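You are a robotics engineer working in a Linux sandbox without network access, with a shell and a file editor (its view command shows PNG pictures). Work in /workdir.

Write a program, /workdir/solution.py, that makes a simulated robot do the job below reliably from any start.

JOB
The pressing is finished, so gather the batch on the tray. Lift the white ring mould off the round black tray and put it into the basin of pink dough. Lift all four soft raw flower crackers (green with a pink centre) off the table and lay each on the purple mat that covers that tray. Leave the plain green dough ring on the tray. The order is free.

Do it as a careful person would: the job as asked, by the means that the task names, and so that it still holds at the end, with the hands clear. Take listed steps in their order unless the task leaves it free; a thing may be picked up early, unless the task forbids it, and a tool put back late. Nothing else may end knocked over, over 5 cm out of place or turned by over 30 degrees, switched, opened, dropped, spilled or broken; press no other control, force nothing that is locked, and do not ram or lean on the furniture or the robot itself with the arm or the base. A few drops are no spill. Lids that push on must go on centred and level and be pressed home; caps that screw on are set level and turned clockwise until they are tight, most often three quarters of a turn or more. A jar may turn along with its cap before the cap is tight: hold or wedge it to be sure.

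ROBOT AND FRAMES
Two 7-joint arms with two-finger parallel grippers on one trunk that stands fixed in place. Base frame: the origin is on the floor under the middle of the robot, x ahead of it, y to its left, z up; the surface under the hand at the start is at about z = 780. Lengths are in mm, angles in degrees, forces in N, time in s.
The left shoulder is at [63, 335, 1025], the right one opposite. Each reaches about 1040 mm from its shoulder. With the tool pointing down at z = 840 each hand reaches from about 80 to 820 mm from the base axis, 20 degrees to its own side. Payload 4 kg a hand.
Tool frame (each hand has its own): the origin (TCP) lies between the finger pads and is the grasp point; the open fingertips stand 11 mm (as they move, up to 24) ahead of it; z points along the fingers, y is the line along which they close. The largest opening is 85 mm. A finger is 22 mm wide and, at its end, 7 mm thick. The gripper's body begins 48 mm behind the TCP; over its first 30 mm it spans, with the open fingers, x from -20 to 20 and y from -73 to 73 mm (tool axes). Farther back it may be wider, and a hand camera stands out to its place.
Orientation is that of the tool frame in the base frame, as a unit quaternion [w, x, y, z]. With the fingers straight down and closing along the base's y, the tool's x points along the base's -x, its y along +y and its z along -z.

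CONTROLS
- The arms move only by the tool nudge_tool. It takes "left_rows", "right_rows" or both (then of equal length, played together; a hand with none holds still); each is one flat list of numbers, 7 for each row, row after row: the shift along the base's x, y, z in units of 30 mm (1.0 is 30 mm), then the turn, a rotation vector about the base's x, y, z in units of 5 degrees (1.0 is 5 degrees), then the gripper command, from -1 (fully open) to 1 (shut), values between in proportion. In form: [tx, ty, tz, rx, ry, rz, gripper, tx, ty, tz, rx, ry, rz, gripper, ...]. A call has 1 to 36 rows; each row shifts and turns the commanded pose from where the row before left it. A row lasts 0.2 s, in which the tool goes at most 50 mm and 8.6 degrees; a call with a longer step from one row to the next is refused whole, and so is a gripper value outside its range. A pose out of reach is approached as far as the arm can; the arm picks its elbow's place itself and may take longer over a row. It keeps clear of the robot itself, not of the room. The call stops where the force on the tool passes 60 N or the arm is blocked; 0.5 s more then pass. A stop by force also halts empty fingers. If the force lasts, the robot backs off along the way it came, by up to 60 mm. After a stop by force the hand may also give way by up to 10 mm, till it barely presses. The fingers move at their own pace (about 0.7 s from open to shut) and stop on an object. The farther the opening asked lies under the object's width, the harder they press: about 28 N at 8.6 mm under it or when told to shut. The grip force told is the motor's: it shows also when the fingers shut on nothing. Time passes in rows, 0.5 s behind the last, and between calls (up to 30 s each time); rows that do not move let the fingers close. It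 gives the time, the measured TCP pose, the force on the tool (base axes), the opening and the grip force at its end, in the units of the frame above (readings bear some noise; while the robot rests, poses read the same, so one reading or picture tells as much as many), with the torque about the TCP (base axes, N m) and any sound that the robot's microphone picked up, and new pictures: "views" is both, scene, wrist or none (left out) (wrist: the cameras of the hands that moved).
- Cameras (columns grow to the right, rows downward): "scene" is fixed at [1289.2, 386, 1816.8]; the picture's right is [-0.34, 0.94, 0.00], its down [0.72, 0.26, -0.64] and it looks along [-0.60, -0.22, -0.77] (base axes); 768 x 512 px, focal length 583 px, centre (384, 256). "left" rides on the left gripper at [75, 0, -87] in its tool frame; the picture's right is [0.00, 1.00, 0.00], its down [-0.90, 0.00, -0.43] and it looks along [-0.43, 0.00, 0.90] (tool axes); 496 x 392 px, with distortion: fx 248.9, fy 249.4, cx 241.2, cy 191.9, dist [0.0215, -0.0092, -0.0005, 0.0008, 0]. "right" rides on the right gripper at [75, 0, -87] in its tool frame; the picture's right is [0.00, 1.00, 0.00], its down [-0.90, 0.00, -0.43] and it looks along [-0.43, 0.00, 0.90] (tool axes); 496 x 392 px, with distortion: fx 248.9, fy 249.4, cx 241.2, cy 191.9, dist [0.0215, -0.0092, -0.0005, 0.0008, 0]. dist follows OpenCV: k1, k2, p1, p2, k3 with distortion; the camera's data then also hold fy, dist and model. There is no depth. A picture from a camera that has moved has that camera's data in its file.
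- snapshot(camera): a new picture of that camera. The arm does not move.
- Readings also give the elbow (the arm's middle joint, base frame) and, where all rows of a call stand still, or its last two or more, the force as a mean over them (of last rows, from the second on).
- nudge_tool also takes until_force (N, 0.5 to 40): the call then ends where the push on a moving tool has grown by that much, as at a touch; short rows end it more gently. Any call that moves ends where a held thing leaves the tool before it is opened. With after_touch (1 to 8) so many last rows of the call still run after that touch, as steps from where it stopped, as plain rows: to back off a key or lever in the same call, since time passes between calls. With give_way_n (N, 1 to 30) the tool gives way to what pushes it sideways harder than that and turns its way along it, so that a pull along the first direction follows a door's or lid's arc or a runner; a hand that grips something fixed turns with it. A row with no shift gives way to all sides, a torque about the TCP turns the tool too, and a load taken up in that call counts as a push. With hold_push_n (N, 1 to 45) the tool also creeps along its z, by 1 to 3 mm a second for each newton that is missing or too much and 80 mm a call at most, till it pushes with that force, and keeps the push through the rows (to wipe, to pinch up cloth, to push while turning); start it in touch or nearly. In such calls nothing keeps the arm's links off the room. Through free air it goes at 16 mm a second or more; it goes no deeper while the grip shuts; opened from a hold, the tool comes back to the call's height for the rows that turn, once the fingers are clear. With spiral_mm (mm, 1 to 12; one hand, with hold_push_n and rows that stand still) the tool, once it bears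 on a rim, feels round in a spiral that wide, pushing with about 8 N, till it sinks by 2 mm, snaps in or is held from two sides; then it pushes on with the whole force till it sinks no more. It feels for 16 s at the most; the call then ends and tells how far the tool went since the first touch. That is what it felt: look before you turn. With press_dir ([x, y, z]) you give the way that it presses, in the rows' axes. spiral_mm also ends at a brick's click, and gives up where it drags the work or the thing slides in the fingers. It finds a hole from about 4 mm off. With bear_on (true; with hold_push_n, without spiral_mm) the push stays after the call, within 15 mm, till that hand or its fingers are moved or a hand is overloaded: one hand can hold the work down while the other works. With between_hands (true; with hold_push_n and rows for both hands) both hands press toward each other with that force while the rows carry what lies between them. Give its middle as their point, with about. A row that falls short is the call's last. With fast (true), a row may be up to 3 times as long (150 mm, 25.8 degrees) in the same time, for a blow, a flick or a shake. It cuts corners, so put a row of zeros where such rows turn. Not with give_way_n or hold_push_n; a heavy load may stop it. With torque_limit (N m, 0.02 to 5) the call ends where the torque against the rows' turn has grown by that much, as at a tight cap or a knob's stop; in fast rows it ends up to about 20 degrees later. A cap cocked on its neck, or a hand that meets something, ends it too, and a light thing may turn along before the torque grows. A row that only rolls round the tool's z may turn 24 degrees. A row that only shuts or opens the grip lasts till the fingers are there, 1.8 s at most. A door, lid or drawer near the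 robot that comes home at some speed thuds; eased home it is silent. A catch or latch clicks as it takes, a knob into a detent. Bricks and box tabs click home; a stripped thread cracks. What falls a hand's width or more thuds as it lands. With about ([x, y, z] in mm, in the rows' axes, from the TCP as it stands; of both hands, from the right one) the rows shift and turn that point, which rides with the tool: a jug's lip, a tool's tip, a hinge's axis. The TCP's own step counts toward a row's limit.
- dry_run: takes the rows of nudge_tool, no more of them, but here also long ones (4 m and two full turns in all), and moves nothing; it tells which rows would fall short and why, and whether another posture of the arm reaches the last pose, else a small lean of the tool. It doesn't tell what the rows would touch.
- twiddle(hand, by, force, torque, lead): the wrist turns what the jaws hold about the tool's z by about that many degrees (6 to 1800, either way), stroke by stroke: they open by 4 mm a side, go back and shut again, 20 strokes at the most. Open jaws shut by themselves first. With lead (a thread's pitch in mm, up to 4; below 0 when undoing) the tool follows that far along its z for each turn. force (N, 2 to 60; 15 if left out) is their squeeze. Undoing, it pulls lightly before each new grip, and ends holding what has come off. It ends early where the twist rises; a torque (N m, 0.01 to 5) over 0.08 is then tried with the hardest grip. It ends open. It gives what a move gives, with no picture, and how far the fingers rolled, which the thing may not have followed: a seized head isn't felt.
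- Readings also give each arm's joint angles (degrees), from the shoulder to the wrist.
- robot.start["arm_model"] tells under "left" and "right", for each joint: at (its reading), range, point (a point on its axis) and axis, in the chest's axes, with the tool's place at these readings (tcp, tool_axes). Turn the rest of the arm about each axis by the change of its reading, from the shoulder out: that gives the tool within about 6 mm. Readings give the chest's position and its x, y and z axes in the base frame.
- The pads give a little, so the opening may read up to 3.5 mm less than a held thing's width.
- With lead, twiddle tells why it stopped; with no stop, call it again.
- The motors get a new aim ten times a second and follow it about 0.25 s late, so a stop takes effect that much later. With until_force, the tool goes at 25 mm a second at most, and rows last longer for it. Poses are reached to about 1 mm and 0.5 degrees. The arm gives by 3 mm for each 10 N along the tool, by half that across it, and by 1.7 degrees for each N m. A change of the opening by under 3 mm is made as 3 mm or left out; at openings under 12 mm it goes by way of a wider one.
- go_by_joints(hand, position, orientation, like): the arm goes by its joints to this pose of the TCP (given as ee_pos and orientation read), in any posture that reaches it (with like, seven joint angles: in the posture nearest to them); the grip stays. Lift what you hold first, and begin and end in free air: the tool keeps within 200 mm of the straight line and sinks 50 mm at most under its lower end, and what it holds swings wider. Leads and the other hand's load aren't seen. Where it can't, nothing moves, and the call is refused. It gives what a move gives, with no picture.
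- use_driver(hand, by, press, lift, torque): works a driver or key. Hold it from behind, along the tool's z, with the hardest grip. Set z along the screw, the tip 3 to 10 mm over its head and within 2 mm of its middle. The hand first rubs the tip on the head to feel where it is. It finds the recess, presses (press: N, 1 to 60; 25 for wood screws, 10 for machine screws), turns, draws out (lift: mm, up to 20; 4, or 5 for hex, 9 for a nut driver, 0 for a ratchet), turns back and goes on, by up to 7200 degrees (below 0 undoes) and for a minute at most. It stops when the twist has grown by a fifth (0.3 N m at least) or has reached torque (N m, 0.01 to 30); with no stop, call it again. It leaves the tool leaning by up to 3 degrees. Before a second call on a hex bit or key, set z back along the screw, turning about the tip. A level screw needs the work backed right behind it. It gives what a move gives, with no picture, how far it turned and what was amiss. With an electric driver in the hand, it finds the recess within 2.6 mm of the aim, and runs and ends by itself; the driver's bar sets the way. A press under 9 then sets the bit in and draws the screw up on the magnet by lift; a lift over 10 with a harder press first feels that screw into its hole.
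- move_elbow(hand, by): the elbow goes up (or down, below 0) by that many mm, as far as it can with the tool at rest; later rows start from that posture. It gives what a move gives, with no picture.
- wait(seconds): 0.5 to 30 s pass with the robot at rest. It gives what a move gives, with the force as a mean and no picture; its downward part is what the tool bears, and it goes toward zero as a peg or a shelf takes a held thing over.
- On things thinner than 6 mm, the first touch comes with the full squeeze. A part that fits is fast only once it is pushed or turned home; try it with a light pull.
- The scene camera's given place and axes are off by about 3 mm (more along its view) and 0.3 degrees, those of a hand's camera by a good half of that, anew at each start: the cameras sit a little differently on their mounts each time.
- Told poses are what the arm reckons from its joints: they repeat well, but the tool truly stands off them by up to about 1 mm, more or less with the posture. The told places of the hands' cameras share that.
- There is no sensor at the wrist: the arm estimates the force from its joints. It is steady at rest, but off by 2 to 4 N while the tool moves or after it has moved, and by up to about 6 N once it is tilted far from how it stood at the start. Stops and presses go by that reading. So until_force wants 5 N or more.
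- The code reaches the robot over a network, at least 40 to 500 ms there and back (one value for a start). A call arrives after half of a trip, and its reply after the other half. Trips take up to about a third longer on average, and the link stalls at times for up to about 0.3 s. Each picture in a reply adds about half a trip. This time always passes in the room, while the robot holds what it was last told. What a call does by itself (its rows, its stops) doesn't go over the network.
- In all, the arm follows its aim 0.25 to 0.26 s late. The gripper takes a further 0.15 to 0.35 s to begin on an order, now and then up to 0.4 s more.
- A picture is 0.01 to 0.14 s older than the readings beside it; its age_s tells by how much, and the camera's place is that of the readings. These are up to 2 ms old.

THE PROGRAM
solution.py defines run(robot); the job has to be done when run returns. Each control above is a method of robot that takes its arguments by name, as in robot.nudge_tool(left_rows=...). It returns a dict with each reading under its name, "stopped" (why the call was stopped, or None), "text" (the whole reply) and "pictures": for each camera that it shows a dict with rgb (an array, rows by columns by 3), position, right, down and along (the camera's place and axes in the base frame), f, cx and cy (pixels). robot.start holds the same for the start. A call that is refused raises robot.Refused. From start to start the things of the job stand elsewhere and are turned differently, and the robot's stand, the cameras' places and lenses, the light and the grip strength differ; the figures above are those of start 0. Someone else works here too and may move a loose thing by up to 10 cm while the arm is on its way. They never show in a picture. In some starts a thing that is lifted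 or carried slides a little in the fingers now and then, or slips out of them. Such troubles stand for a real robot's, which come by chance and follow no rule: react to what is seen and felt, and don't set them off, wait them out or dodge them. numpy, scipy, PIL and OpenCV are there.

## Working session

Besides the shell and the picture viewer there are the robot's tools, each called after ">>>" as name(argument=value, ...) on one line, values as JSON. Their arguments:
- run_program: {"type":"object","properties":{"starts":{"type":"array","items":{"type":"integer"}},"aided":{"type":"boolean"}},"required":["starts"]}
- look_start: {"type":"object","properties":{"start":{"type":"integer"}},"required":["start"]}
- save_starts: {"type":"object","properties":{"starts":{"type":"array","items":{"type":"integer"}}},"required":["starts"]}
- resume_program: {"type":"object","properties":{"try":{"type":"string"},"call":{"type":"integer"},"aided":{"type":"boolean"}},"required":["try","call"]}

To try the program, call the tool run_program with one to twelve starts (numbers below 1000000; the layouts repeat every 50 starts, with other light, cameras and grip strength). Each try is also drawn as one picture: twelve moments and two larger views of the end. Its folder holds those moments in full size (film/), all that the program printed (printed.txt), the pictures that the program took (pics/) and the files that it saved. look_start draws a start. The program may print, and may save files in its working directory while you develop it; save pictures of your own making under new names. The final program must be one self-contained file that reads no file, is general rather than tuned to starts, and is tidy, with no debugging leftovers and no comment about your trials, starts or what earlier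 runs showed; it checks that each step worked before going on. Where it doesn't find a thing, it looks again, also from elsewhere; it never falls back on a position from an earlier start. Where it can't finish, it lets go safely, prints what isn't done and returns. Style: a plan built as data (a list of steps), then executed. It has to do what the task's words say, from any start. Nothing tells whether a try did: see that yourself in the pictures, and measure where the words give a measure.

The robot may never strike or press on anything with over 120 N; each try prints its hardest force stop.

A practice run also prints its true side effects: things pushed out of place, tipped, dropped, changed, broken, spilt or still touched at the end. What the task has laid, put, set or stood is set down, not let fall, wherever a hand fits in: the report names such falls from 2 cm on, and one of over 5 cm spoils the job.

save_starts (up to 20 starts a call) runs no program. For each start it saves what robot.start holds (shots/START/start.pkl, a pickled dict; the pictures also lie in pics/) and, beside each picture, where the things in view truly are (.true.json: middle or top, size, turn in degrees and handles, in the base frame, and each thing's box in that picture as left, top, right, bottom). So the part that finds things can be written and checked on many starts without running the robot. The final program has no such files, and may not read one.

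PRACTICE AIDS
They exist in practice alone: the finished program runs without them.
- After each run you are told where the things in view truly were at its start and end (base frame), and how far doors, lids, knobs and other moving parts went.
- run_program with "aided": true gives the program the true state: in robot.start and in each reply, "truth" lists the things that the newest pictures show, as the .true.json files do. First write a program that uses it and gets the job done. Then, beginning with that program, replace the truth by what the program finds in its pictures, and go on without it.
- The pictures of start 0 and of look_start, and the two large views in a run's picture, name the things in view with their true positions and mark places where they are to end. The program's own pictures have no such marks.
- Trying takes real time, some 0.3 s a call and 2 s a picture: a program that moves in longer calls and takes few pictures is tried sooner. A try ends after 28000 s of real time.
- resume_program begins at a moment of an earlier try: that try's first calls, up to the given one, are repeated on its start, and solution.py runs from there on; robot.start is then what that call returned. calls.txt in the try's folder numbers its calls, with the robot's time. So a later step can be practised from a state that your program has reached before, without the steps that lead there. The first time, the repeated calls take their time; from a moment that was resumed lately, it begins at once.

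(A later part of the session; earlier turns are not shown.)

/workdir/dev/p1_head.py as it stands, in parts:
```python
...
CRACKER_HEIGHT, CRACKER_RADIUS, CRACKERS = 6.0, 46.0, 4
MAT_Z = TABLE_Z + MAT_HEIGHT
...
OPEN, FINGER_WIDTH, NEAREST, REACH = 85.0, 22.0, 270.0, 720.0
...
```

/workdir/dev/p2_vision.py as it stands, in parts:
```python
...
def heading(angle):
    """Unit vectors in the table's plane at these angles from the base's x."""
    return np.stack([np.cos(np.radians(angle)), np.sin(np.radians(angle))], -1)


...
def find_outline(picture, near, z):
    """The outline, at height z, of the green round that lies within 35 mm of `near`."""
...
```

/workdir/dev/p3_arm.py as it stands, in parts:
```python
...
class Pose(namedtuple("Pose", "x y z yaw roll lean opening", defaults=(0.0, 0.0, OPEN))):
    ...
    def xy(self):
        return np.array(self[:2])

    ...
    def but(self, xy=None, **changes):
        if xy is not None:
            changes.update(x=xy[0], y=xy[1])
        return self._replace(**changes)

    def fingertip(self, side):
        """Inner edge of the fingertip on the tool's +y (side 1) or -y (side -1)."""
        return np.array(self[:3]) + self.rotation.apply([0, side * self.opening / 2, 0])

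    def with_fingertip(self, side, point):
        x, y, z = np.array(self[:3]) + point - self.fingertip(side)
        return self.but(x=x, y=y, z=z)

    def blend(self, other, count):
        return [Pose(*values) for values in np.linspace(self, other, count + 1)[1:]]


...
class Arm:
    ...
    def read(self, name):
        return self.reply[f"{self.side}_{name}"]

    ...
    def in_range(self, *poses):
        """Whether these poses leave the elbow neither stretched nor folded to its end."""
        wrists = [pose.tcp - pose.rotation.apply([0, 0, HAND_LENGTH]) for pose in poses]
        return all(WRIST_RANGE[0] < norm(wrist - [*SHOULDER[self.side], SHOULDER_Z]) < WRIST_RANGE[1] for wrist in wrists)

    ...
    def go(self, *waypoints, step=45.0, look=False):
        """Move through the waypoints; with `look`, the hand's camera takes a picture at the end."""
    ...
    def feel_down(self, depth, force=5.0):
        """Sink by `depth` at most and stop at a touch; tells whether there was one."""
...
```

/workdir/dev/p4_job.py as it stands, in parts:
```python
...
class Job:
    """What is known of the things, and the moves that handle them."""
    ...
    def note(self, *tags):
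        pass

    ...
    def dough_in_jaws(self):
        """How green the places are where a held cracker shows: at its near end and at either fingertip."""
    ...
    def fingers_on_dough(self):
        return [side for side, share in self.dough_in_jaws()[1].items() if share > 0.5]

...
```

```bash
cd /workdir; cat dev/p4_job.py
```

```text
# ---------------------------------------------------------------- the job

def spread_spots(tray, taken, count):
    """Places near the tray's middle for `count` crackers, as far from each other and the taken ones as can be."""
    grid = np.mgrid[-100:101:5, -100:101:5].reshape(2, -1).T
    grid = tray + grid[np.linalg.norm(grid, axis=1) <= SPOT_RADIUS]
    best_room, best = -1.0, None
    for turn in range(0, 360, 15):
        spots = list(tray + SPOT_RADIUS * heading(turn + 72.0 * np.arange(count)))
        for index in list(range(count)) * 8:
            others = np.array(taken + spots[:index] + spots[index + 1:]).reshape(-1, 2)
            crowding = (np.linalg.norm(grid[:, None] - others, axis=2) / 100 + 0.01) ** -8.0
            spots[index] = grid[np.argmin(crowding.sum(1))]
        room = min([norm(a - b) for i, a in enumerate(spots) for b in taken + spots[:i]], default=0.0)
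        if room > best_room:
            best_room, best = room, spots
    return best


def finger_room(xy, yaw, reach, rounds):
    """Least gap between the green rounds and fingers that stand `reach` to either side of xy."""
    fingers = [xy + side * reach * heading(yaw + 90) for side in (-1, 1)]
    return min([norm(finger - other) - CRACKER_RADIUS for finger in fingers for other in rounds], default=99.0)


class Job:
    """What is known of the things, and the moves that handle them."""

    def __init__(self, robot):
        self.robot = robot
        self.left, self.right = Arm(robot, "left"), Arm(robot, "right")
        self.tray = self.basin = self.ring = self.spot = self.origin = None
        self.mould_in_basin = False
        self.on_tray, self.laid, self.strays, self.on_table = [], [], [], []
        self.places_tried, self.grips_tried = [], []
        self.setbacks = 0

    # ---- looking

    @property
    def view_yaw(self):
        """The side from which the hands look; it changes with every setback."""
        return (190.0, 130.0, 250.0)[self.setbacks % 3]

    def scene(self):
        return self.robot.snapshot(camera="scene")["pictures"]["scene"]

    def survey(self):
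        """Find the tray and the basin with the scene camera; after a setback, with the hands' cameras first."""
        pictures = [self.scene(), *[self.robot.start["pictures"][side] for side in ("left", "right")]]
        if self.setbacks:
            over_tray = self.right.look_over(WORK_CENTRE - [100, 0], REST_Z, self.view_yaw)
            self.right.rest()
            leftward = self.left.look_over(WORK_CENTRE + [100, 150 + 100 * (self.setbacks % 3)], REST_Z, YAWS[0])
            self.left.rest()
            pictures[1:] = [over_tray]
            pictures.insert(0, leftward)
        self.tray = find_tray(pictures)
        self.basin = next((xy for xy in map(find_basin, pictures) if xy is not None), None)
        if not self.surveyed():
            raise Trouble("the tray or the basin is not to be seen")

    def surveyed(self):
        return self.tray is not None and self.basin is not None

    def look_at_tray(self, arm):
        picture = arm.look_over(self.tray, yaw=self.view_yaw)
        tray = find_tray([picture])
        if tray is None:
            tray = find_tray([picture, self.scene()])
        if tray is None:
            raise Trouble("the tray is not to be seen")
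        tray = self.tray = tray if norm(tray - self.tray) > 18 else self.tray
        self.on_tray = [xy for xy in find_rounds(picture, tray, 280, MAT_Z + CRACKER_HEIGHT) if norm(xy - tray) < MAT_RADIUS + 5]
        if not self.on_tray:
            raise Trouble("the green ring is not to be seen")
        ring = min(self.on_tray, key=lambda xy: 0 if self.ring is None else norm(xy - tray - self.ring))
        self.ring = ring - tray
        crackers = [xy for xy in self.on_tray if xy is not ring]
        self.laid = [xy for xy in crackers if norm(xy - tray) < LAID_RADIUS]
        self.strays = [xy for xy in crackers if norm(xy - tray) >= LAID_RADIUS]
        self.note("tray")
        return picture

    def table_crackers(self, picture, least=0.65):
        found = []
        for xy in find_rounds(picture, SHOULDER["right"], REACH + 60, TABLE_Z + CRACKER_HEIGHT, least):
            eye = picture["position"]
            over_tray = xy + (eye[:2] - xy) * MAT_HEIGHT / (eye[2] - TABLE_Z - CRACKER_HEIGHT)
            if norm(over_tray - self.tray) > MAT_RADIUS and norm(xy - SHOULDER["right"]) < REACH:
                found.append(xy)
        return found

    def look_at_table(self):
        """Find the crackers on the table with the hand's camera, led by the scene camera."""
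        guesses = self.on_table or self.table_crackers(self.scene()) or [REST["right"]]
        beside_tray = self.tray + (TRAY_RADIUS + 60) * heading(bearing(REST["right"] - self.tray))
        for place in [np.mean(guesses, 0), *guesses, beside_tray]:
            self.on_table = self.table_crackers(self.right.look_over(place, yaw=self.view_yaw))
            if self.on_table:
                return
        if not self.strays:
            self.on_table = self.table_crackers(self.right.picture, least=0.25)[:1]

    def look_into_basin(self):
        """Find the basin anew, a free spot in it, and whether the mould is there."""
        arm = self.left
        if not self.surveyed():
            self.survey()
        for _ in range(3):
            out = self.basin - SHOULDER["left"]
            view = Pose(*(self.basin - 30 * out / norm(out)), REST_Z - 20, bearing(out) + 180, lean=-25.0)
            expected, self.basin = self.basin, None
            arm.go(arm.pose.but(z=max(arm.pose.z, OVER_RIM_Z)), view, look=True)
            self.basin = find_basin(arm.picture)
            if self.basin is None:
                raise Trouble("the basin is not to be seen")
            if norm(self.basin - expected) < 50:
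                break
        self.spot = find_bare_floor(arm.picture, self.basin)
        self.mould_in_basin = white_loop_in(arm.picture, self.basin)
        self.note("basin")

    def note(self, *tags):
        pass

    # ---- the mould

    def locate_mould(self):
        """The mould's middle and the height of what it lies on: the mat or else the table."""
        picture = self.look_at_tray(self.left)
        way = bearing(self.basin - self.tray)
        for turn in (0, 60, -60, None):
            on_mat = *find_mould(picture, self.tray, TRAY_RADIUS, MAT_Z + MOULD_HEIGHT), MAT_Z
            on_table = *find_mould(picture, self.tray, 500, TABLE_Z + MOULD_HEIGHT), TABLE_Z
            xy, score, surface = max(on_mat, on_table, key=lambda found: found[1])
            self.note("mould?", on_mat, on_table)
            if score > MOULD_FIT and norm(xy - self.basin) > BASIN_RADIUS:
                return xy, surface
            if turn is not None:
                picture = self.left.look_over(self.tray + (TRAY_RADIUS + 60) * heading(way + turn), yaw=self.view_yaw)
        raise Trouble("the mould is not to be seen")

    def mould_near(self, xy, half, surface):
        xy, score = find_mould(self.left.picture, xy, half, surface + MOULD_HEIGHT, 1.0)
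        self.note("mould", xy, score)
        if score < MOULD_FIT:
            raise Trouble("the mould is no longer where it was")
        return xy

    def check_mould_held(self):
        self.note("width", self.left.read("width"))
        if not 2.0 < self.left.read("width") < 10.0:
            raise Trouble("the mould is not between the fingers")

    def take_mould(self, side, basin_yaw):
        """Pinch the mould's wall on this side of the hand, well above the mat, and lift it."""
        arm = self.left
        xy, surface = self.locate_mould()
        arm.look_over(xy, MAT_Z + 130)
        xy = self.mould_near(xy, 130, surface)
        low = surface + 8.5

        def grip_at(xy, yaw):
            return Pose(*(xy + side * MOULD_RADIUS * heading(yaw + 90)), low, yaw, lean=-12.0, opening=34.0)

        def cost(yaw):
            wall = grip_at(xy, yaw).xy
            room = finger_room(wall, yaw, 24, self.on_tray)
            if surface < MAT_Z:
                room = min(norm(wall - self.tray) - TRAY_RADIUS - 50, norm(wall - self.basin) - BASIN_RADIUS - 70)
            return max(0, 25 - room) + 0.02 * abs(yaw - basin_yaw)

        for yaw in sorted(YAWS, key=cost):
            if arm.reaches(grip_at(xy, yaw).but(z=arm.pose.z), grip_at(xy, yaw)):
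                break
        else:
            raise Trouble("the mould is out of reach")
        arm.go(grip_at(xy, yaw).but(z=arm.pose.z), grip_at(xy, yaw).but(z=low + 26), step=30, look=True)
        xy = self.mould_near(xy, 30, surface)
        grip = grip_at(xy, yaw)
        raised = grip.but(z=low + 35, opening=0.0)
        arm.go(*[raised] * 3, look=True)
        undisturbed = arm.picture
        for higher in (0.0, 2.5) * 4:
            arm.go(*[grip.but(z=low + higher + 18)] * 3)
            if arm.feel_down(18, force=8.0):
                raise Trouble("a finger came down on something")
            arm.load = "mould"
            arm.go(*arm.jaw_path(14.0), *[arm.pose.but(opening=0.0)] * 4)
            self.check_mould_held()
            arm.go(raised, raised, step=10, look=True)
            self.check_mould_held()
            self.note("area", mat_change(undisturbed, arm.picture, xy))
            if surface < MAT_Z or mat_change(undisturbed, arm.picture, xy) < 0.13:
                return
            arm.go(raised.but(z=low + higher + 2), step=8)
            arm.go(*[arm.pose.but(opening=grip.opening)] * 4)
            arm.load = None
        raise Trouble("the mat clings to the mould")

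    def set_down_mould(self):
        arm = self.left
        if arm.read("width") > 2.0 and not arm.feel_down(arm.pose.z - TABLE_Z):
            raise Trouble("the mould found nothing to rest on")
        self.note("touch", arm.pose.z, arm.read("wrist_force"), arm.read("width"))
        arm.go(*[arm.pose.but(opening=26.0)] * 4)
        arm.load = None
        arm.go(arm.pose.but(z=arm.pose.z + 40), step=10)

    def move_mould(self):
        arm = self.left
        self.look_into_basin()
        if self.mould_in_basin:
            return
        yaw = arm.pose.yaw
        side = 1 if (self.basin - self.spot) @ heading(yaw + 90) > 0 else -1
        offset = side * MOULD_RADIUS * heading(yaw + 90)
        seen_at = find_basin(self.scene())
        self.take_mould(side, yaw)
        for lean in (12.0, 16.0, 20.0, 25.0, 30.0):
            over = Pose(*(self.basin + offset), OVER_RIM_Z, yaw, lean=-lean, opening=0.0)
            inside = over.but(self.spot + offset, z=TABLE_Z + 75)
            if arm.in_range(over, inside):
                break
        else:
            raise Trouble("the basin is out of reach")
        towards = (arm.pose.xy - self.basin) / norm(arm.pose.xy - self.basin)
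        arm.go(arm.pose.but(z=max(arm.pose.z, MAT_Z + 40)),
               over.but(self.basin + towards * (BASIN_RADIUS + 110), lean=arm.pose.lean), over, step=40)
        self.check_mould_held()
        now_at = find_basin(self.scene())
        self.note("over", lean, seen_at, now_at)
        if seen_at is not None and now_at is not None and norm(now_at - seen_at) > 25:
            self.basin, inside = self.basin + now_at - seen_at, inside.but(inside.xy + now_at - seen_at)
            arm.go(over.but(self.basin + offset))
        arm.go(inside, step=25)
        self.check_mould_held()
        self.set_down_mould()
        arm.go(arm.pose.but(self.basin, z=OVER_RIM_Z))
        self.look_into_basin()
        arm.rest()

    # ---- the crackers

    def outline_near(self, xy, surface):
        outline = find_outline(self.right.picture, xy, surface + CRACKER_HEIGHT)
        if outline is None:
            raise Trouble("the cracker is no longer where it was")
        return outline

    def push_from_shoulder(self, xy):
        """With the back of a finger, slide a cracker that lies too close to the shoulder away; gives its new place."""
        arm = self.right
        out = bearing(xy - SHOULDER["right"])
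        side = 1 if out < 0 else -1
        behind = Pose(*(xy - heading(out) * (CRACKER_RADIUS + 17)), TABLE_Z + 12, out + 180 + 88 * side, -22.0 * side, opening=0.0)
        route = [behind.but(xy, z=arm.pose.z), behind.but(z=TABLE_Z + 35), behind]
        if not arm.reaches(*route):
            raise Trouble("the cracker is out of reach")
        arm.go(*route, step=20)
        if not arm.feel_down(16):
            raise Trouble("the fingers did not find the table")
        self.note("push", arm.pose.z, xy)
        low = arm.pose.but(z=arm.pose.z + 0.8)
        end = SHOULDER["right"] + heading(out) * (NEAREST + 6 - CRACKER_RADIUS)
        back = low.but(end - 15 * heading(out))
        arm.go(low, low.but(end), back, back.but(z=TABLE_Z + 30), step=6)
        self.note("pushed")
        return end + heading(out) * CRACKER_RADIUS

    def draw_from_tray(self, xy):
        """With the fingertips on top, slide a cracker out from the tray's rim; gives its new place."""
        arm = self.right
        angle = bearing(xy - self.tray)
        grip = self.tray + heading(angle) * max(norm(xy - self.tray), TRAY_RADIUS + 28)
        way = heading(max(angle, -110)) * (TRAY_RADIUS + 90 - norm(xy - self.tray))
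        above = Pose(*grip, MAT_Z + 20, YAWS[0] + (angle - YAWS[0]) % 180, opening=0.0)
        route = [above.but(z=arm.pose.z), above]
        if not arm.reaches(*route, above.but(grip + way, z=TABLE_Z)):
            raise Trouble("the cracker is out of reach")
        arm.go(*route, step=30)
        arm.feel_down(above.z - TABLE_Z - 5)
        self.note("draw", arm.pose.z, xy - self.tray)
        foot = above.but(grip + heading(angle) * (arm.pose.z - TABLE_Z - 5), z=TABLE_Z + 5)
        end = foot.but(foot.xy + way)
        arm.go(foot, end, end.but(z=TABLE_Z + 30), step=6)
        self.note("pushed")
        return xy + way

    def make_room(self, xy):
        """Slide a cracker away from where no hand fits round it."""
        if norm(xy - self.tray) < TRAY_RADIUS + 80:
            return self.draw_from_tray(xy)
        if norm(xy - SHOULDER["right"]) < NEAREST:
            return self.push_from_shoulder(xy)
        raise Trouble("the cracker is out of reach")

    def choose_grip(self, outline, surface, others):
        """The best yaw for the jaws and the side of the finger that comes down first, if any is in reach."""
        arm = self.right
        earlier = [(yaw, side) for xy, yaw, side in self.grips_tried if norm(xy - outline.middle) < 30]

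        def cost(grip):
            yaw, side = grip
            width, middle = outline.span(yaw)
            across = heading(yaw + 90)
            hand = middle + np.array([75 * across, -75 * across, -45 * heading(yaw), 15 * heading(yaw)])
            rim_gap = min((np.linalg.norm(hand - self.tray, axis=1) - TRAY_RADIUS) * (1 if surface < MAT_Z else -1))
            repeats = sum(side == old_side and abs(yaw - old_yaw) < 25 for old_yaw, old_side in earlier)
            return (width + max(0, 8 - finger_room(middle + 4 * side * across, yaw, 50, others))
                    + 3 * max(0, 25 - rim_gap) + 6 * repeats + 0.005 * abs(yaw - arm.pose.yaw))

        grips = sorted(((yaw, side) for yaw in YAWS for side in (1, -1)), key=cost)
        worst = cost(grips[0]) + 2 + 5 * (self.tries_at(outline.middle) > 1)
        for yaw, side in grips:
            low = Pose(*outline.middle, surface, yaw)
            if cost((yaw, side)) < worst and arm.reaches(low.but(z=arm.pose.z), low.but(roll=-LANDING_ROLL * side), low):
                self.grips_tried.append((outline.middle, yaw, side))
                return yaw, side
        return None

    def plan_grip(self, xy, surface, others):
        """Look at the cracker from close by, making room round it if need be; gives its outline and the grip."""
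        if surface < MAT_Z and norm(xy - self.tray) < TRAY_RADIUS + 45:
            xy = self.make_room(xy)
        for may_push in (surface < MAT_Z, False):
            self.right.look_over(xy, surface + 80)
            outline = self.outline_near(xy, surface)
            grip = self.choose_grip(outline, surface, others)
            if grip is not None:
                return outline, grip
            if not may_push:
                raise Trouble("the cracker is out of reach")
            xy = self.make_room(outline.middle)

    def take_cracker(self, xy, surface, others):
        """Squeeze the cracker's rim from two sides with the fingertips on the surface."""
        arm = self.right
        outline, (yaw, side) = self.plan_grip(xy, surface, others)
        low = Pose(*outline.middle, surface + 25, yaw)
        arm.go(low.but(z=arm.pose.z), low, step=20, look=True)
        width, middle = self.outline_near(outline.middle, surface).span(yaw)
        across = heading(yaw + 90)
        tilted = low.but(roll=-LANDING_ROLL * side)
        arm.go(tilted.with_fingertip(side, [*(middle + side * across * (width / 2 + 4.5)), surface + 9]))
        touched = arm.feel_down(15)
        felt = arm.pose.fingertip(side)[2] - 0.5
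        self.note("felt", side, felt, bool(arm.reply["stopped"]), arm.read("wrist_force")[2], width, yaw, arm.read("joint angles"))
        if not touched or abs(felt - surface) > 3:
            raise Trouble("the finger did not come down on the bare surface")
        rim = [*(middle + side * across * (width / 2 - RIM_PUSH)), felt + 0.3]
        level = low.with_fingertip(side, rim).but(z=felt - (0.8 if surface < MAT_Z else -0.3))
        arm.load, self.origin = "cracker", (middle, surface)
        arm.go(tilted.with_fingertip(side, rim), *tilted.with_fingertip(side, rim).blend(level, 6), step=3)
        self.note("level")
        arm.go(*arm.jaw_path(CRACKER_GRIP), look=True)
        self.check_cracker_held()

    def dough_in_jaws(self):
        """How green the places are where a held cracker shows: at its near end and at either fingertip."""
        pose = self.right.pose
        view = TopView(self.right.picture, pose.xy, 60, pose.z + 1, 1.0, blur=1.0)
        along, across = ((view.xy - pose.xy) @ heading([pose.yaw, pose.yaw + 90]).T).transpose(2, 0, 1)
        end = view.green[(np.abs(along + 34) < 7) & (np.abs(across) < 15)].mean()
        tips = {side: view.green[(np.abs(along + 18) < 14) & (np.abs(side * across - pose.opening / 2 + 5) < 3.5)].mean()
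                for side in (-1, 1)}
        self.note("jaws", end, tips[-1], tips[1])
        return end, tips

    def check_cracker_held(self):
        end, tips = self.dough_in_jaws()
        if end < 0.5 or min(tips.values()) < 0.25:
            raise Trouble("the cracker does not lie flat between the fingers")

    def fingers_on_dough(self):
        return [side for side, share in self.dough_in_jaws()[1].items() if share > 0.5]

    def carry_cracker(self, spot):
        arm = self.right
        peeled, lifted = arm.pose.but(z=arm.pose.z + 18), arm.pose.but(z=CARRY_Z)

        def cost(yaw):
            room_to_strip = arm.in_range(*[Pose(*spot, MAT_Z, yaw, roll) for roll in (-STRIP_ROLL - 3, STRIP_ROLL + 3)])
            return max(0, 25 - finger_room(spot, yaw, 70, self.on_tray)) + 0.1 * abs(yaw - lifted.yaw) + 99 * (not room_to_strip)

        for path in (path_through(arm.pose, [peeled], 6) + path_through(peeled, [lifted], 16),
                     [lifted.but(spot, yaw=min(YAWS, key=cost))]):
            arm.go(*path, step=35, look=True)
            self.check_cracker_held()

    def set_down_cracker(self, surface):
        """Lower the cracker, open, and free the finger that the raw dough clings to."""
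        arm = self.right
        arm.feel_down(arm.pose.z - surface - 2.5, force=6.0)
        self.note("down")
        arm.go(*arm.jaw_path(OPEN), look=True)
        self.note("open")
        outline = find_outline(arm.picture, arm.pose.xy, surface + CRACKER_HEIGHT)
        for _ in range(TRIES):
            if outline is None:
                arm.load = None
                return
            self.strip(outline.middle, surface)
            outline = self.clinging(outline.middle, surface)
        if outline is not None:
            raise Trouble("the cracker will not come off the finger")

    def strip(self, middle, surface):
        """Hold the cracker's middle down with the free finger and draw the caught one out of its rim."""
        arm = self.right
        across = (middle - arm.pose.xy) @ heading(arm.pose.yaw + 90)
        side = 1 if across > 0 else -1
        opening = np.clip(OPEN / 2 - abs(across), 24.0, 40.0)
        self.note("strip", across, opening)
        caught = np.array([*arm.pose.fingertip(side)[:2], surface + 12])
        level = arm.pose.with_fingertip(side, caught)
        swings = [level.but(roll=-roll * side).with_fingertip(side, caught) for roll in np.arange(STRIP_ROLL, 0, -2)]
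        tilted = next(filter(arm.in_range, swings), swings[-1])
        swing = [pose.with_fingertip(side, caught) for pose in level.blend(tilted, 4) + arm.jaw_path(opening, tilted)]
        pressed = level.but(opening=opening).with_fingertip(side, caught).but(z=surface + 7.5)
        arm.go(*swing, *swing[-1].blend(pressed, 6), step=12)
        self.note("pressed")
        drawn = pressed.but(roll=12.0 * side, opening=OPEN)
        drawn = drawn if arm.in_range(drawn.with_fingertip(-side, pressed.fingertip(-side))) else drawn.but(roll=0.0)
        arm.go(*[pose.with_fingertip(-side, pressed.fingertip(-side)) for pose in pressed.blend(drawn, 12)])
        self.note("drawn")

    def clinging(self, middle, surface):
        """Raise the hand by stages; gives the cracker's outline if it comes along, else None."""
        arm = self.right
        near, z = (middle + arm.pose.xy) / 2, surface + CRACKER_HEIGHT
        arm.go(arm.pose.but(z=arm.pose.z + 6), arm.pose.but(z=surface + 22, roll=0.0), step=6, look=True)
        before = find_outline(arm.picture, near, z)
        arm.go(arm.pose.but(z=surface + 48), step=7, look=True)
        after = find_outline(arm.picture, near, z)
        self.note("raised", None if before is None or after is None else np.round([norm(after.middle - before.middle), norm(before.middle - middle)], 1))
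        if before is None or after is not None and norm(after.middle - before.middle) < 4:
            return None
        arm.go(arm.pose.but(z=surface + 8), step=7, look=True)
        return find_outline(arm.picture, before.middle, z) or before

    def give_up_cracker(self):
        """After a slip: if the cracker still hangs on, lay it flat on the mat or where it came from."""
        arm = self.right
        arm.go(arm.pose, look=True)
        if self.fingers_on_dough():
            xy, surface = (arm.pose.xy, MAT_Z) if norm(arm.pose.xy - self.tray) < LAID_RADIUS else self.origin
            arm.go(arm.pose.but(xy), step=25, look=True)
            sides = self.fingers_on_dough()
            if sides:
                trail = 0.5 * (arm.pose.z - surface - 15) * sum(sides) * heading(arm.pose.yaw + 90)
                arm.go(arm.pose.but(xy + trail, z=min(arm.pose.z, surface + 20)), step=8)
                self.set_down_cracker(surface)
        arm.load = None

    def tries_at(self, xy):
        return sum(norm(xy - other) < 30 for other in self.places_tried)

    def awkwardness(self, xy):
        """Sort key: crackers that were tried in vain or that lie cramped go last; otherwise the nearest go first."""
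        cramped = norm(xy - SHOULDER["right"]) < NEAREST or norm(xy - self.tray) < TRAY_RADIUS + 45
        return max(1, self.tries_at(xy)), cramped, norm(xy - self.tray)

    def move_cracker(self):
        self.look_at_table()
        if not self.on_table + self.strays:
            raise Trouble("no further cracker is to be seen")
        xy = min(self.on_table or self.strays, key=self.awkwardness)
        self.places_tried.append(xy)
        others = [other for other in self.on_table or self.on_tray if other is not xy]
        self.on_tray = [other for other in self.on_tray if other is not xy]
        spots = spread_spots(self.tray, self.on_tray, max(1, CRACKERS - len(self.laid)))
        self.take_cracker(xy, TABLE_Z if self.on_table else MAT_Z, others)
        self.carry_cracker(max(spots, key=lambda spot: norm(spot - xy)))
        self.set_down_cracker(MAT_Z)
        self.look_at_tray(self.right)

    def clear_table(self):
        """Look once more where the crackers lay, and bring over one that is still there."""
        self.on_table = self.table_crackers(self.right.look_over(np.mean(self.on_table, 0), yaw=self.view_yaw))
        if self.on_table:
            self.move_cracker()

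    # ---- the hands

    def rest_arms(self):
        self.left.rest()
        self.right.rest()

    def arms_at_rest(self):
        return all(norm(arm.pose.xy - REST[arm.side]) < 10 and arm.pose.yaw == 180 and not arm.load
                   for arm in (self.left, self.right))

    def let_go(self):
        if self.left.load:
            self.set_down_mould()
        if self.right.load:
            self.give_up_cracker()

    def take_stock(self):
        if self.tray is not None:
            self.look_at_tray(self.right)

    def recover(self):
        """After a setback: set down what is still held, see how the tray stands, and clear the view."""
        self.setbacks += 1
        for action in [self.let_go] * TRIES + [self.rest_arms, self.take_stock, self.right.rest]:
            try:
                action()
            except (Trouble, self.robot.Refused) as trouble:
                print(f"Setback while recovering: {trouble}")


# ---------------------------------------------------------------- the plan

Step = namedtuple("Step", "goal action check")


def make_plan(job):
    return [
        Step("the arms are ready", job.rest_arms, job.arms_at_rest),
        Step("the tray and the basin are found", job.survey, job.surveyed),
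        Step("the mould lies in the basin", job.move_mould, lambda: job.mould_in_basin),
        Step("the green ring is found", lambda: job.look_at_tray(job.right), lambda: job.ring is not None),
        *[Step(f"cracker {count} lies on the mat", job.move_cracker, lambda count=count: len(job.laid) >= count)
          for count in range(1, CRACKERS + 1)],
        Step("no cracker is left on the table", job.clear_table, lambda: not job.on_table),
        Step("the hands are clear", job.rest_arms, job.arms_at_rest),
    ]


def carry_out(step, job):
    """Try a step until its check holds; tells whether it did."""
    for _ in range(TRIES):
        if step.check():
            break
        try:
            step.action()
        except (Trouble, job.robot.Refused) as trouble:
            print(f"Setback before {step.goal}: {trouble}")
            job.recover()
    return step.check()


def run(robot):
    job = Job(robot)
    plan = make_plan(job)
    for index, step in enumerate(plan):
        if not carry_out(step, job):
            print("Not done:", "; ".join(later.goal for later in plan[index:] if not later.check()))
            return
```

```bash
cd /workdir; cat dev/p8_exp.py dev/p8_cfg.py dev/p9_dev.py mk.sh final.sh dev/t_hook.py dev/pick.py dev/rep2.sh; ls; ls runs 2>/dev/null | tail
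```

```text
def run(robot):
    job = Job(robot); arm = job.right; job.tray = np.array(TRAY)
    arm.pose = arm.pose.but(yaw=arm.pose.yaw % 360, opening=OPEN)
    surface = MAT_Z; side = SIDE
    tip = arm.pose.fingertip(side); tip[2] = surface
    base = arm.pose
    def at(dz, out=0.0, along=0.0, **k):
        return base.but(**k).with_fingertip(side, tip + [*(heading(base.yaw + 90) * side * out + heading(base.yaw) * along), dz])
    for roll, (o0, a0), (o1, a1) in WIPES:
        r = -roll * side
        arm.go(at(12, o0, a0, roll=r), step=6)
        arm.feel_down(16)
        z = arm.pose.fingertip(side)[2] - surface
        job.note("touch ", z)
        arm.go(at(z - PRESS, o0, a0, roll=r), at(z - PRESS, o1, a1, roll=r), step=4, look=True); job.note("wiped", arm.read("wrist_force"))
        arm.go(at(25, o1, a1, roll=r), step=6, look=True); job.note("up")
TRAY, SIDE, PRESS = [449., 8.], 1, 0.0
WIPES = [(10, (0, 0), (20, 0)), (10, (10, 0), (10, 20)), (10, (10, 10), (10, -15)), (30, (0, 0), (20, 0)), (10, (20, 0), (0, 0))]


import builtins, random
_LOG = open("log.txt", "w")
np.set_printoptions(precision=1, suppress=True)
def print(*a, **k):
    builtins.print(*a, file=_LOG, flush=True)
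def _fmt(x):
    if isinstance(x, tuple): return "(" + " ".join(map(_fmt, x)) + ")"
    return "%.2f" % x if isinstance(x, float) else str(x)
def _note(self, tag, *more):
    arm = max((self.left, self.right), key=lambda a: a.reply["time_s"])
    truth = arm.reply.get("truth", [])
    if tag in ("pressed", "drawn") and "truth" in self.robot.start: truth = self.robot.snapshot(camera="right").get("truth", [])
    m = arm.measured()
    s = "  %-8s t %.0f " % (tag, arm.reply["time_s"]) + " ".join(map(_fmt, more))
    def tr(name): return [t for t in truth if t["name"] == name]
    if tag == "tray":
        s += " %s laid %d on %s" % (self.tray, len(self.laid), np.round(np.array(self.on_tray) - self.tray).tolist())
        if tr("round footed tray"): s += " | err %s" % (self.tray - tr("round footed tray")[0]["centre"][:2])
    elif tag == "basin":
        s += " %s spot %s in %s" % (self.basin, self.spot - self.basin, self.mould_in_basin)
        if tr("ring mould"): s += " | mould %s" % tr("ring mould")[0]["centre"]
    elif tag in ("mould", "mould?", "touch", "width", "over", "area"):
        if tag == "area": s += " mats %s" % sorted(x["top_z"] for x in tr("net mat") if x["centre"][2] > 800)
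        if tr("ring mould"): s += " | mould %s" % tr("ring mould")[0]["centre"]
    elif tag != "felt":
        s += " ; w %.1f gf %.1f Fz %.1f tipz %.1f" % (arm.read("width"), arm.read("gripper_force"), arm.read("wrist_force")[2], m.z)
        T = tr("raw flower cracker")
        if T:
            t = min(T, key=lambda t: norm(np.array(t["centre"]) - np.array(m[:3]))); d = np.array(t["centre"][:2]) - m.xy
            s += " | z %.0f top %.0f rel %.1f d %.0f %.0f" % (t["centre"][2], t["top_z"], t["centre"][2] - m.z, d @ heading(m.yaw), d @ heading(m.yaw + 90)) + " r %.0f" % norm(np.array(t["centre"][:2]) - self.tray)
    print(s)
Job.note = _note
cd /workdir; cat dev/p1_head.py dev/p2_vision.py dev/p3_arm.py dev/p4_job.py $@ > solution.py; python3 -c "import ast;ast.parse(open('solution.py').read())"
cd /workdir; sh mk.sh; python3 - <<'P'
import re
s=open('solution.py').read()
s=s.replace('''    def note(self, *tags):
        pass

''','')
s=re.sub(r'(?m)^ *self\.note\(.*\n','',s)
assert 'note' not in s
open('solution.py','w').write(s); compile(s,'s','exec')
P
import glob,re,sys
import numpy as np
for d in sorted(sum([glob.glob(f'runs/{r}_*') for r in sys.argv[1:]],[])):
    out=[];cur=None;push=''
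    try: L=open(d+'/log.txt').read().splitlines()
    except: continue
    for l in L:
        w=l.split()
        if l.startswith('  PUSH'): push='P'+w[1]+' '
        if l.startswith('  felt'):
            nums=l.split('[')[0].split()
            cur=dict(w=float(nums[-2]),yaw=float(nums[-1]),side=int(nums[3]),st=[],j=None,top=None,p=push); out.append(cur)
        elif cur is None: continue
        elif l.startswith('  jaws') and cur['j'] is None: cur['j']=(float(w[4]),float(w[5]))
        elif l.startswith('  strip'): cur['st'].append(round(float(w[3])))
        elif l.startswith('  raised') and 'top' in w: cur['top']=float(w[w.index('top')+1])-836
    print(d[5:].replace('_start','/').ljust(8),' | '.join('%s%.0f y%.0f%s %s %s %s'%(c['p'],c['w'],c['yaw'],'+' if c['side']>0 else '-','%.0f,%.0f'%(c['j'][0]*100,c['j'][1]*100) if c['j'] else '',str(c['st']).replace(' ',''),'' if c['top'] is None else 't%.0f'%c['top']) for c in out))
import sys,glob,json,os
from PIL import Image,ImageDraw
# pick.py out cols scale run:n0:n1 ...   (picture numbers)
ims=[]
for a in sys.argv[4:]:
    r,t0,t1=a.split(':')
    for f in sorted(glob.glob(f'runs/{r}/pics/*_right.png')):
        t=int(os.path.basename(f)[:3])
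        if int(t0)<=t<=int(t1):
            im=Image.open(f).convert('RGB').crop((60,90,436,370)); s=float(sys.argv[3]); im=im.resize((int(im.width*s),int(im.height*s)),Image.LANCZOS)
            ImageDraw.Draw(im).text((3,3),'%s %d'%(r[4:],t),fill=(255,255,0)); ims.append(im)
c=int(sys.argv[2]); w,h=ims[0].size
W=Image.new('RGB',(w*c,h*((len(ims)+c-1)//c)))
for k,i in enumerate(ims): W.paste(i,((k%c)*w,(k//c)*h))
W.save(sys.argv[1])
for d in runs/$1_*; do echo "== $d"; grep -v "^  jaws\|^  down\|^  open\|^  pressed\|^  drawn\|^  level\|^  strip\|^  raised\|^  tray \|^  felt\|emulated slip\|^  mould\|^  width\|^  area\|^  over\|^  touch\|^  basin" $d/log.txt | cut -c1-170 | sed 's/\.0//g; s/Setback before//; s/lies on the mat//; s/; w.*|//; s/EMULATED drop at \[[^]]*\]/DROP/; s/, 78[45]\]/]/g' | uniq -c | cut -c6-; done
dev
dev_bak_023
dev_bak_029
final.sh
mk.sh
pics
runs
shots
solution.py
start0
v
036_start158
036_start168
036_start209
036_start211
036_start214
036_start267
037_start209
038_start209
039_start209
040_start209
```

```bash
cd /workdir; sed -n 55,72p runs/036_start209/calls.txt | cut -c1-160; cat runs/040_start209/log.txt; python3 dev/t_hook.py 036 033 029; cat dev/p2_vision.py
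```

```text
55 126.7 s nudge_tool
56 128.2 s nudge_tool
57 129.9 s nudge_tool
58 132.8 s nudge_tool
59 133.3 s snapshot
60 136.8 s nudge_tool
61 139.4 s nudge_tool
62 143.2 s nudge_tool
63 145.9 s nudge_tool
64 148.6 s nudge_tool
65 154.7 s nudge_tool
66 155.1 s snapshot
67 158.6 s nudge_tool
68 159.0 s snapshot
69 160.7 s nudge_tool
70 162.7 s nudge_tool
71 165.0 s nudge_tool
72 171.4 s nudge_tool
  touch    t 152 0.62 ; w 85.1 gf 0.2 Fz 1.8 tipz 844.0 | z 840 top 850 rel -4.0 d -6 4 r 79
  wiped    t 155 [1.9, 0.5, 0.4] ; w 85.1 gf 0.0 Fz 0.4 tipz 844.3 | z 840 top 849 rel -4.3 d -5 4 r 61
  up       t 157  ; w 85.1 gf 0.1 Fz -1.5 tipz 868.1 | z 848 top 864 rel -20.1 d -5 5 r 59
  touch    t 161 0.52 ; w 85.1 gf 0.1 Fz 0.9 tipz 843.9 | z 840 top 850 rel -3.9 d -4 5 r 71
  wiped    t 163 [-0.3, -1.4, 1.7] ; w 85.1 gf 0.1 Fz 1.7 tipz 843.8 | z 840 top 849 rel -3.8 d -10 5 r 76
  up       t 165  ; w 85.1 gf 0.0 Fz -2.3 tipz 867.8 | z 849 top 864 rel -18.8 d -7 6 r 76
  touch    t 169 0.32 ; w 85.1 gf 0.1 Fz 2.4 tipz 843.7 | z 841 top 850 rel -2.7 d -2 4 r 76
  wiped    t 172 [-1.4, 1.9, 0.6] ; w 85.1 gf 0.0 Fz 0.6 tipz 844.1 | z 840 top 849 rel -4.1 d 7 1 r 72
  up       t 174  ; w 85.1 gf 0.1 Fz -2.7 tipz 868.4 | z 854 top 873 rel -14.4 d 6 1 r 72
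  touch    t 178 1.81 ; w 85.1 gf 0.1 Fz 2.6 tipz 859.1 | z 840 top 849 rel -19.1 d -2 -1 r 80
  wiped    t 180 [2.7, 0.2, 1.2] ; w 85.1 gf 0.1 Fz 1.2 tipz 859.4 | z 840 top 849 rel -19.4 d -3 -19 r 79
  up       t 182  ; w 85.1 gf 0.0 Fz -1.6 tipz 881.5 | z 840 top 849 rel -41.5 d -3 -19 r 79
  touch    t 186 0.42 ; w 85.1 gf 0.0 Fz 1.7 tipz 843.8 | z 840 top 849 rel -3.8 d -3 -14 r 79
  wiped    t 188 [-2.6, -0.6, 2.7] ; w 85.1 gf 0.2 Fz 2.7 tipz 843.7 | z 841 top 850 rel -2.7 d -1 3 r 81
  up       t 190  ; w 85.1 gf 0.1 Fz -1.9 tipz 868.3 | z 859 top 877 rel -9.3 d 4 1 r 86
029/103  93 y260+ 92,99 [-1] t11 | 92 y270+ 99,60 [-4] t30 | 91 y260+ 100,81 [10] t12
033/102  P4 88 y260+ 89,91 [5] t11 | P12 88 y280+ 100,85 [5] t12 | P4 87 y260+ 100,100 [-2] t12 | P12 87 y130+ 77,86 [-13] t12
033/103  P4 92 y260+ 90,100 [1] t11 | P12 92 y110+ 90,99 [4] t12 | P4 90 y100+ 90,46 [7] t12 | P12 92 y130+ 72,75 [-14] t12
033/106  P12 88 y260+ 97,89 [7] t11 | P4 88 y270+ 100,87 [5] t12 | P12 87 y260+ 93,99 [7] t12 | P4 88 y130+ 78,79 [-13] t12
033/116  P4 90 y260+ 91,95 [-2] t11 | P12 88 y260+ 100,96 [1] t11 | P4 88 y270+ 100,91 [-4] t11 | P12 89 y130+ 69,83 [-14] t12
033/15   P4 91 y260+ 87,92 [-11] t11 | P12 89 y260+ 98,94 [-2,43] t12 | P4 90 y130+ 83,71 [8] t12 | P12 90 y270+ 99,71 [-15] t11
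033/55   P4 91 y260+ 87,96 [-1] t11 | P12 90 y270+ 100,92 [-17] t11 | P4 90 y260+ 99,97 [-8] t12 | P12 90 y130+ 71,83 [-15] t12
036/102  P6 89 y130+ 99,92 [9] t11 | P6 86 y270+ 100,88 [-5] t11 | P6 87 y260+ 95,97 [8] t13 | P6 87 y130+ 83,78 [-13] t12
036/103  P6 93 y130+ 100,82 [11] t11 | P6 92 y270+ 100,92 [-5,25,-41,14,-45,12] t16 | P6 90 y250+ 96,93 [2] t12 | P6 92 y130+ 74,77 [6] t12
036/158  P6 89 y260+ 97,94 [-9] t11 | P6 88 y260+ 100,93 [-8] t12 | P6 88 y130+ 88,78 [7] t12 | P6 89 y270+ 100,95 [-9] t11
036/168  P6 86 y260+ 92,85 [7] t11 | P6 86 y270+ 100,99 [-1] t13 | P6 86 y130+ 73,79 [-15] t12 | P6 86 y270+ 100,81 [-12] t11
036/209  P6 89 y130+ 97,82 [10] t11 | P6 88 y100- 100,80 [11,-10,-1,17,-69] t17 | P6 87 y260+ 99,97 [8] t12 | P6 88 y130+ 84,68 [-8] t12 | P6 90 y180+ 88,100 [3] t21
036/211  P6 88 y260+ 90,86 [-10] t11 | P6 87 y260+ 97,99 [8] t12 | P6 87 y130+ 73,79 [5] t12 | P6 87 y270+ 99,61 [0] t12
036/214  P6 86 y260+ 99,94 [-7] t11 | P6 85 y250+ 96,96 [-11] t13 | P6 85 y120+ 93,71 [-9] t12 | P6 85 y270+ 100,94 [8,-7] t13
036/267  P6 91 y260+ 88,90 [-6] t11 | P6 88 y260+ 91,97 [7] t13 | P6 89 y270+ 100,92 [-5] t11 | P6 90 y130+ 62,81 [-16] t12


# ---------------------------------------------------------------- pictures

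def norm(v):
    return float(np.linalg.norm(v))


def heading(angle):
    """Unit vectors in the table's plane at these angles from the base's x."""
    return np.stack([np.cos(np.radians(angle)), np.sin(np.radians(angle))], -1)


def bearing(v):
    return float(np.degrees(np.arctan2(v[1], v[0])))


def project(picture, points):
    """Column and row of base-frame points in a picture (NaN where they are far out of view)."""
    d = np.asarray(points, float) - picture["position"]
    depth = d @ picture["along"]
    depth = np.where(depth < 1, np.nan, depth)
    x, y = d @ picture["right"] / depth, d @ picture["down"] / depth
    if picture.get("dist") is not None:
        k1, k2, p1, p2, k3 = picture["dist"]
        r2 = x * x + y * y
        r2 = np.where(r2 > 3, np.nan, r2)
        gain = 1 + k1 * r2 + k2 * r2 ** 2 + k3 * r2 ** 3
        x, y = (x * gain + 2 * p1 * x * y + p2 * (r2 + 2 * x * x),
                y * gain + p1 * (r2 + 2 * y * y) + 2 * p2 * x * y)
    return np.stack([picture["cx"] + picture["f"] * x,
                     picture["cy"] + picture.get("fy", picture["f"]) * y], -1)


class TopView:
    """A picture redrawn as a square map of the level plane at height z, `cell` mm to a pixel."""

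    def __init__(self, picture, centre, half, z, cell, blur=0.0):
        count = int(2 * half / cell) | 1
        axis = (np.arange(count) - count // 2) * cell
        self.cell = cell
        self.xy = np.stack(np.meshgrid(centre[0] + axis, centre[1] + axis, indexing="ij"), -1)
        pixels = project(picture, np.dstack([self.xy, np.full((count, count), z)]))
        u, v = np.nan_to_num(pixels, nan=-9.0).astype(np.float32).transpose(2, 0, 1)
        rows, columns = picture["rgb"].shape[:2]
        self.seen = (u >= 0) & (u <= columns - 1) & (v >= 0) & (v <= rows - 1)
        rgb = cv2.remap(np.asarray(picture["rgb"], np.float32), u, v, cv2.INTER_LINEAR)
        if blur:
            rgb = cv2.GaussianBlur(rgb, (0, 0), blur / cell)
        self.r, self.g, self.b = rgb.transpose(2, 0, 1)

    @property
    def green(self):
        return (self.g - self.r > 0.15 * (self.g + 10)) & (self.g - self.b > 0.3 * (self.g + 10))

    @property
    def pink(self):
        return np.minimum(self.r, self.b) - self.g > 0.2 * (np.maximum(self.r, self.b) + 10)

    @property
    def teal(self):
        return (self.g - self.r > 0.2 * (self.g + 10)) & (self.b > self.r) & (self.b < 1.1 * self.g)

    @property
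    def wood(self):
        return (self.r - self.b > 0.2 * (self.r + 10)) & (self.g > self.b)

    @property
    def dark(self):
        return np.maximum(np.maximum(self.r, self.g), self.b) < 75

    def share(self, mask, inner, outer):
        """For a ring around each pixel, the part of it that is seen to lie in the mask."""
        reach = int(outer / self.cell) + 1
        radius = np.hypot(*np.mgrid[-reach:reach + 1, -reach:reach + 1]) * self.cell
        kernel = ((radius >= inner) & (radius <= outer)).astype(np.float32)
        return cv2.filter2D((mask * self.seen).astype(np.float32), -1, kernel / kernel.sum(),
                            borderType=cv2.BORDER_CONSTANT)

    def sample(self, values, points):
        index = (np.asarray(points) - self.xy[0, 0]) / self.cell
        return ndimage.map_coordinates(np.asarray(values, np.float32),
                                       [index[..., 0], index[..., 1]], order=1)

    def within(self, centre, radius):
        return np.linalg.norm(self.xy - centre, axis=-1) < radius

    def best(self, score):
        index = np.unravel_index(np.argmax(score), score.shape)
        return self.xy[index].copy(), float(score[index])


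def find_tray(pictures):
    """Middle of the raised purple mat with a black rim; mats on the table do not line up there."""
    total = seen = dough = 0
    for picture in pictures:
        view = TopView(picture, WORK_CENTRE, WORK_HALF, MAT_Z, 4)
        mat = view.r - view.g > 0.15 * (view.r + 10)
        rim = MAT_RADIUS + 4, TRAY_RADIUS
        total += (view.share(view.pink | view.green, 0, MAT_RADIUS - 20) * 0.5
                  + view.share(mat, MAT_RADIUS - 14, MAT_RADIUS - 2) - view.share(mat, *rim)
                  + view.share(view.dark, *rim) * 0.5)
        seen += view.share(view.seen, *rim)
        dough += view.share(view.green, 0, MAT_RADIUS - 10)
    centre, score = view.best(total / np.maximum(seen, 0.8) * (dough > 0.02))
    return centre if score > 0.85 else None


def find_basin(picture):
    """Middle of the green basin that holds pink dough."""
    view = TopView(picture, WORK_CENTRE, WORK_HALF, TABLE_Z + BASIN_HEIGHT, 4)
    rim = (view.share(view.teal, BASIN_RADIUS - 16, BASIN_RADIUS - 2)
           - view.share(view.teal, BASIN_RADIUS + 2, BASIN_RADIUS + 16))
    seen = view.share(view.seen, BASIN_RADIUS - 16, BASIN_RADIUS + 16)
    dough = view.share(view.pink * 1.0 - view.green, 0, BASIN_RADIUS - 10)
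    centre, score = view.best(rim / np.maximum(seen, 0.6) * (dough > 0.03))
    return centre if score > 0.3 else None


def find_bare_floor(picture, basin):
    """The place on the basin's floor that is farthest from the dough, the paddle and the wall."""
    view = TopView(picture, basin, FLOOR_RADIUS + 10, TABLE_Z + FLOOR_HEIGHT + 10, 2, blur=2)
    taken = ndimage.binary_opening(view.pink | view.wood, iterations=6) | ~view.seen
    return view.best(ndimage.distance_transform_edt(~taken & view.within(basin, FLOOR_RADIUS)))[0]


def find_mould(picture, centre, half, z, cell=1.5):
    """Where a thin white circle of the mould's size fits best at height z, within `half` of the centre, and how well."""
    view = TopView(picture, centre, half + MOULD_RADIUS + 10, z, cell, blur=0.7)
    light = np.log(view.g + 25)

    def shifted(image, by):
        matrix = np.array([[1, 0, -by[1] / cell], [0, 1, -by[0] / cell]], np.float32)
        return cv2.warpAffine(image, matrix, light.shape[::-1])

    usable = ndimage.binary_erosion(view.seen, iterations=int(8 / cell))
    usable &= ~ndimage.binary_dilation(view.green | view.teal, iterations=2)
    total, spokes = 0, heading(np.arange(0, 180, 7.5))
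    for spoke in spokes:
        beside = [np.minimum(shifted(light, 3 * way * spoke), shifted(light, 6 * way * spoke)) for way in (-1, 1)]
        ridge = (np.clip((light - np.maximum(*beside)) / 0.18, 0, 1) * usable).astype(np.float32)
        total += shifted(ridge, MOULD_RADIUS * spoke) + shifted(ridge, -MOULD_RADIUS * spoke)
    return view.best(total / (2 * len(spokes)) * view.within(centre, half))


def white_loop_in(picture, basin):
    """Whether a white loop, flat or leaning, lies inside the basin's rim."""
    view = TopView(picture, basin, BASIN_RADIUS, TABLE_Z + BASIN_HEIGHT, 1.0, blur=0.7)
    inside = view.within(basin, BASIN_RADIUS - 20) & view.seen
    least, most = np.min([view.r, view.g, view.b], 0), np.max([view.r, view.g, view.b], 0)
    white = inside & (least > 0.75 * most) & (least > 1.25 * np.median(view.g[inside & view.teal]))
    loop = ndimage.binary_dilation(white, iterations=8)
    return 300 < np.sum(ndimage.binary_fill_holes(loop) & ~loop) < 3500


def mat_change(before, after, mould):
    """The part of the bare mat round the mould that differs between two pictures from one place."""
    old, new = [TopView(picture, mould, 150, MAT_Z, 1.0, blur=0.5) for picture in (before, after)]
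    bare = ndimage.binary_erosion(ndimage.binary_closing(old.pink & new.pink, iterations=3) & old.seen, iterations=6)
    eye = after["position"]
    for height in (0, 20, 40, 60):
        bare &= np.linalg.norm(old.xy + (eye[:2] - old.xy) * height / (eye[2] - MAT_Z) - mould, axis=-1) > MOULD_RADIUS + 8
    bare &= old.within(mould, 150)
    if not bare.any():
        return 0.0
    change = np.log((new.r + new.b + 60) / (old.r + old.b + 60))
    change = np.minimum(np.abs(change - np.median(change[bare])), 0.2)
    return float(np.mean(cv2.GaussianBlur(change, (0, 0), 3)[bare] > 0.06))


def find_rounds(picture, centre, half, z, least=0.65):
    """Middles of the cracker-sized green rounds in a picture, taken to lie at height z; the best fit comes first."""
    view = TopView(picture, centre, half, z, 2, blur=2)
    green, filled, found = view.green, view.share(view.pink | view.green, 0, 22), []
    while True:
        middle, score = view.best(view.share(green, 28, 41) + 0.2 * filled - 0.7 * view.share(green, 51, 58))
        if score < least:
            return found
        found.append(middle)
        green &= ~view.within(middle, CRACKER_RADIUS + 6)


class Outline(namedtuple("Outline", "middle edge")):
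    """A cracker's middle and points round its edge."""

    def span(self, yaw):
        """The width that jaws at this yaw meet, and the point midway between those two edges."""
        reach = self.edge - self.middle
        across = reach[np.abs(reach @ heading(yaw)) <= FINGER_WIDTH / 2 + 1] @ heading(yaw + 90)
        low, high = across.min(initial=0.0), across.max(initial=0.0)
        low, high = (low if low < -20 else -high), (high if high > 20 else -low)
        return high - low, self.middle + heading(yaw + 90) * (high + low) / 2


def find_outline(picture, near, z):
    """The outline, at height z, of the green round that lies within 35 mm of `near`."""
    view = TopView(picture, near, 105, z, 0.75, blur=0.75)
    green = ndimage.binary_closing(view.green, iterations=2)
    middle, score = view.best((view.share(green, 28, 41) - 0.5 * view.share(green, 51, 58)) * view.within(near, 35))
    if score < 0.5:
        return None
    body = green | view.within(middle, 31)
    body = ndimage.binary_closing(body | ndimage.binary_fill_holes(body) & (view.pink | view.dark), iterations=3)
    spokes, radii = heading(np.arange(0, 360, 5.0)), np.arange(15, 62, 0.5)
    for _ in range(3):
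        outside = view.sample(body, middle + spokes[:, None] * radii[:, None]) < 0.5
        radius = radii[np.argmax(outside, 1)] - 0.25
        free = outside.any(1)
        free &= free.any() and np.abs(radius - np.median(radius[free])) < 9
        if free.mean() < 0.4:
            return None
        edge = (middle + spokes * radius[:, None])[free]
        radius = np.where(free, radius, np.median(radius[free]))
        middle = middle + 2 * np.mean(spokes * radius[:, None], 0)
    return Outline(middle, edge)
```

```bash
cd /workdir; cp -r dev dev_bak_040; cat > dev/p8_exp.py <<'E'


def run(robot):
    job = Job(robot); arm = job.right
    arm.pose = arm.pose.but(yaw=arm.pose.yaw % 360, opening=OPEN)
    if arm.pose.yaw < 95: arm.pose = arm.pose.but(yaw=arm.pose.yaw + 360)
    job.tray = arm.pose.xy.copy()
    surface = MAT_Z
    arm.go(arm.pose, look=True); job.note("start", job.dough_in_jaws()[1])
    outline = find_outline(arm.picture, arm.pose.xy, surface + CRACKER_HEIGHT)
    across = (outline.middle - arm.pose.xy) @ heading(arm.pose.yaw + 90)
    side = 1 if across > 0 else -1
    for roll, out in WIPES:
        tip = arm.pose.fingertip(side); tip[2] = surface
        base = arm.pose.but(roll=0.0)
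        def at(dz, out=0.0, along=0.0, **k):
            return base.but(**k).with_fingertip(side, tip + [*(heading(base.yaw + 90) * side * out + heading(base.yaw) * along), dz])
        r = -roll * side
        job.note("wipe", across, side, arm.in_range(at(3, roll=r)))
        arm.go(*arm.pose.blend(at(6, roll=r), 6), step=6)
        arm.feel_down(10)
        z = arm.pose.fingertip(side)[2] - surface
        job.note("touch ", z)
        arm.go(at(z, 0, roll=r), at(z, out, roll=r), step=4, look=True); job.note("wiped", arm.read("wrist_force"))
        arm.go(at(25, out, roll=r), step=6, look=True); job.note("up")
        arm.go(at(25, out), step=6, look=True); job.note("lvl", job.dough_in_jaws()[1])
        sides = job.fingers_on_dough()
        if not sides: break
        side = sides[0]
E
cat > dev/p8_cfg.py <<'E'
WIPES = [(30, 20), (30, 20), (40, 20)]
E
sh mk.sh dev/p9_dev.py dev/p8_cfg.py dev/p8_exp.py
```

```text
(no output)
```

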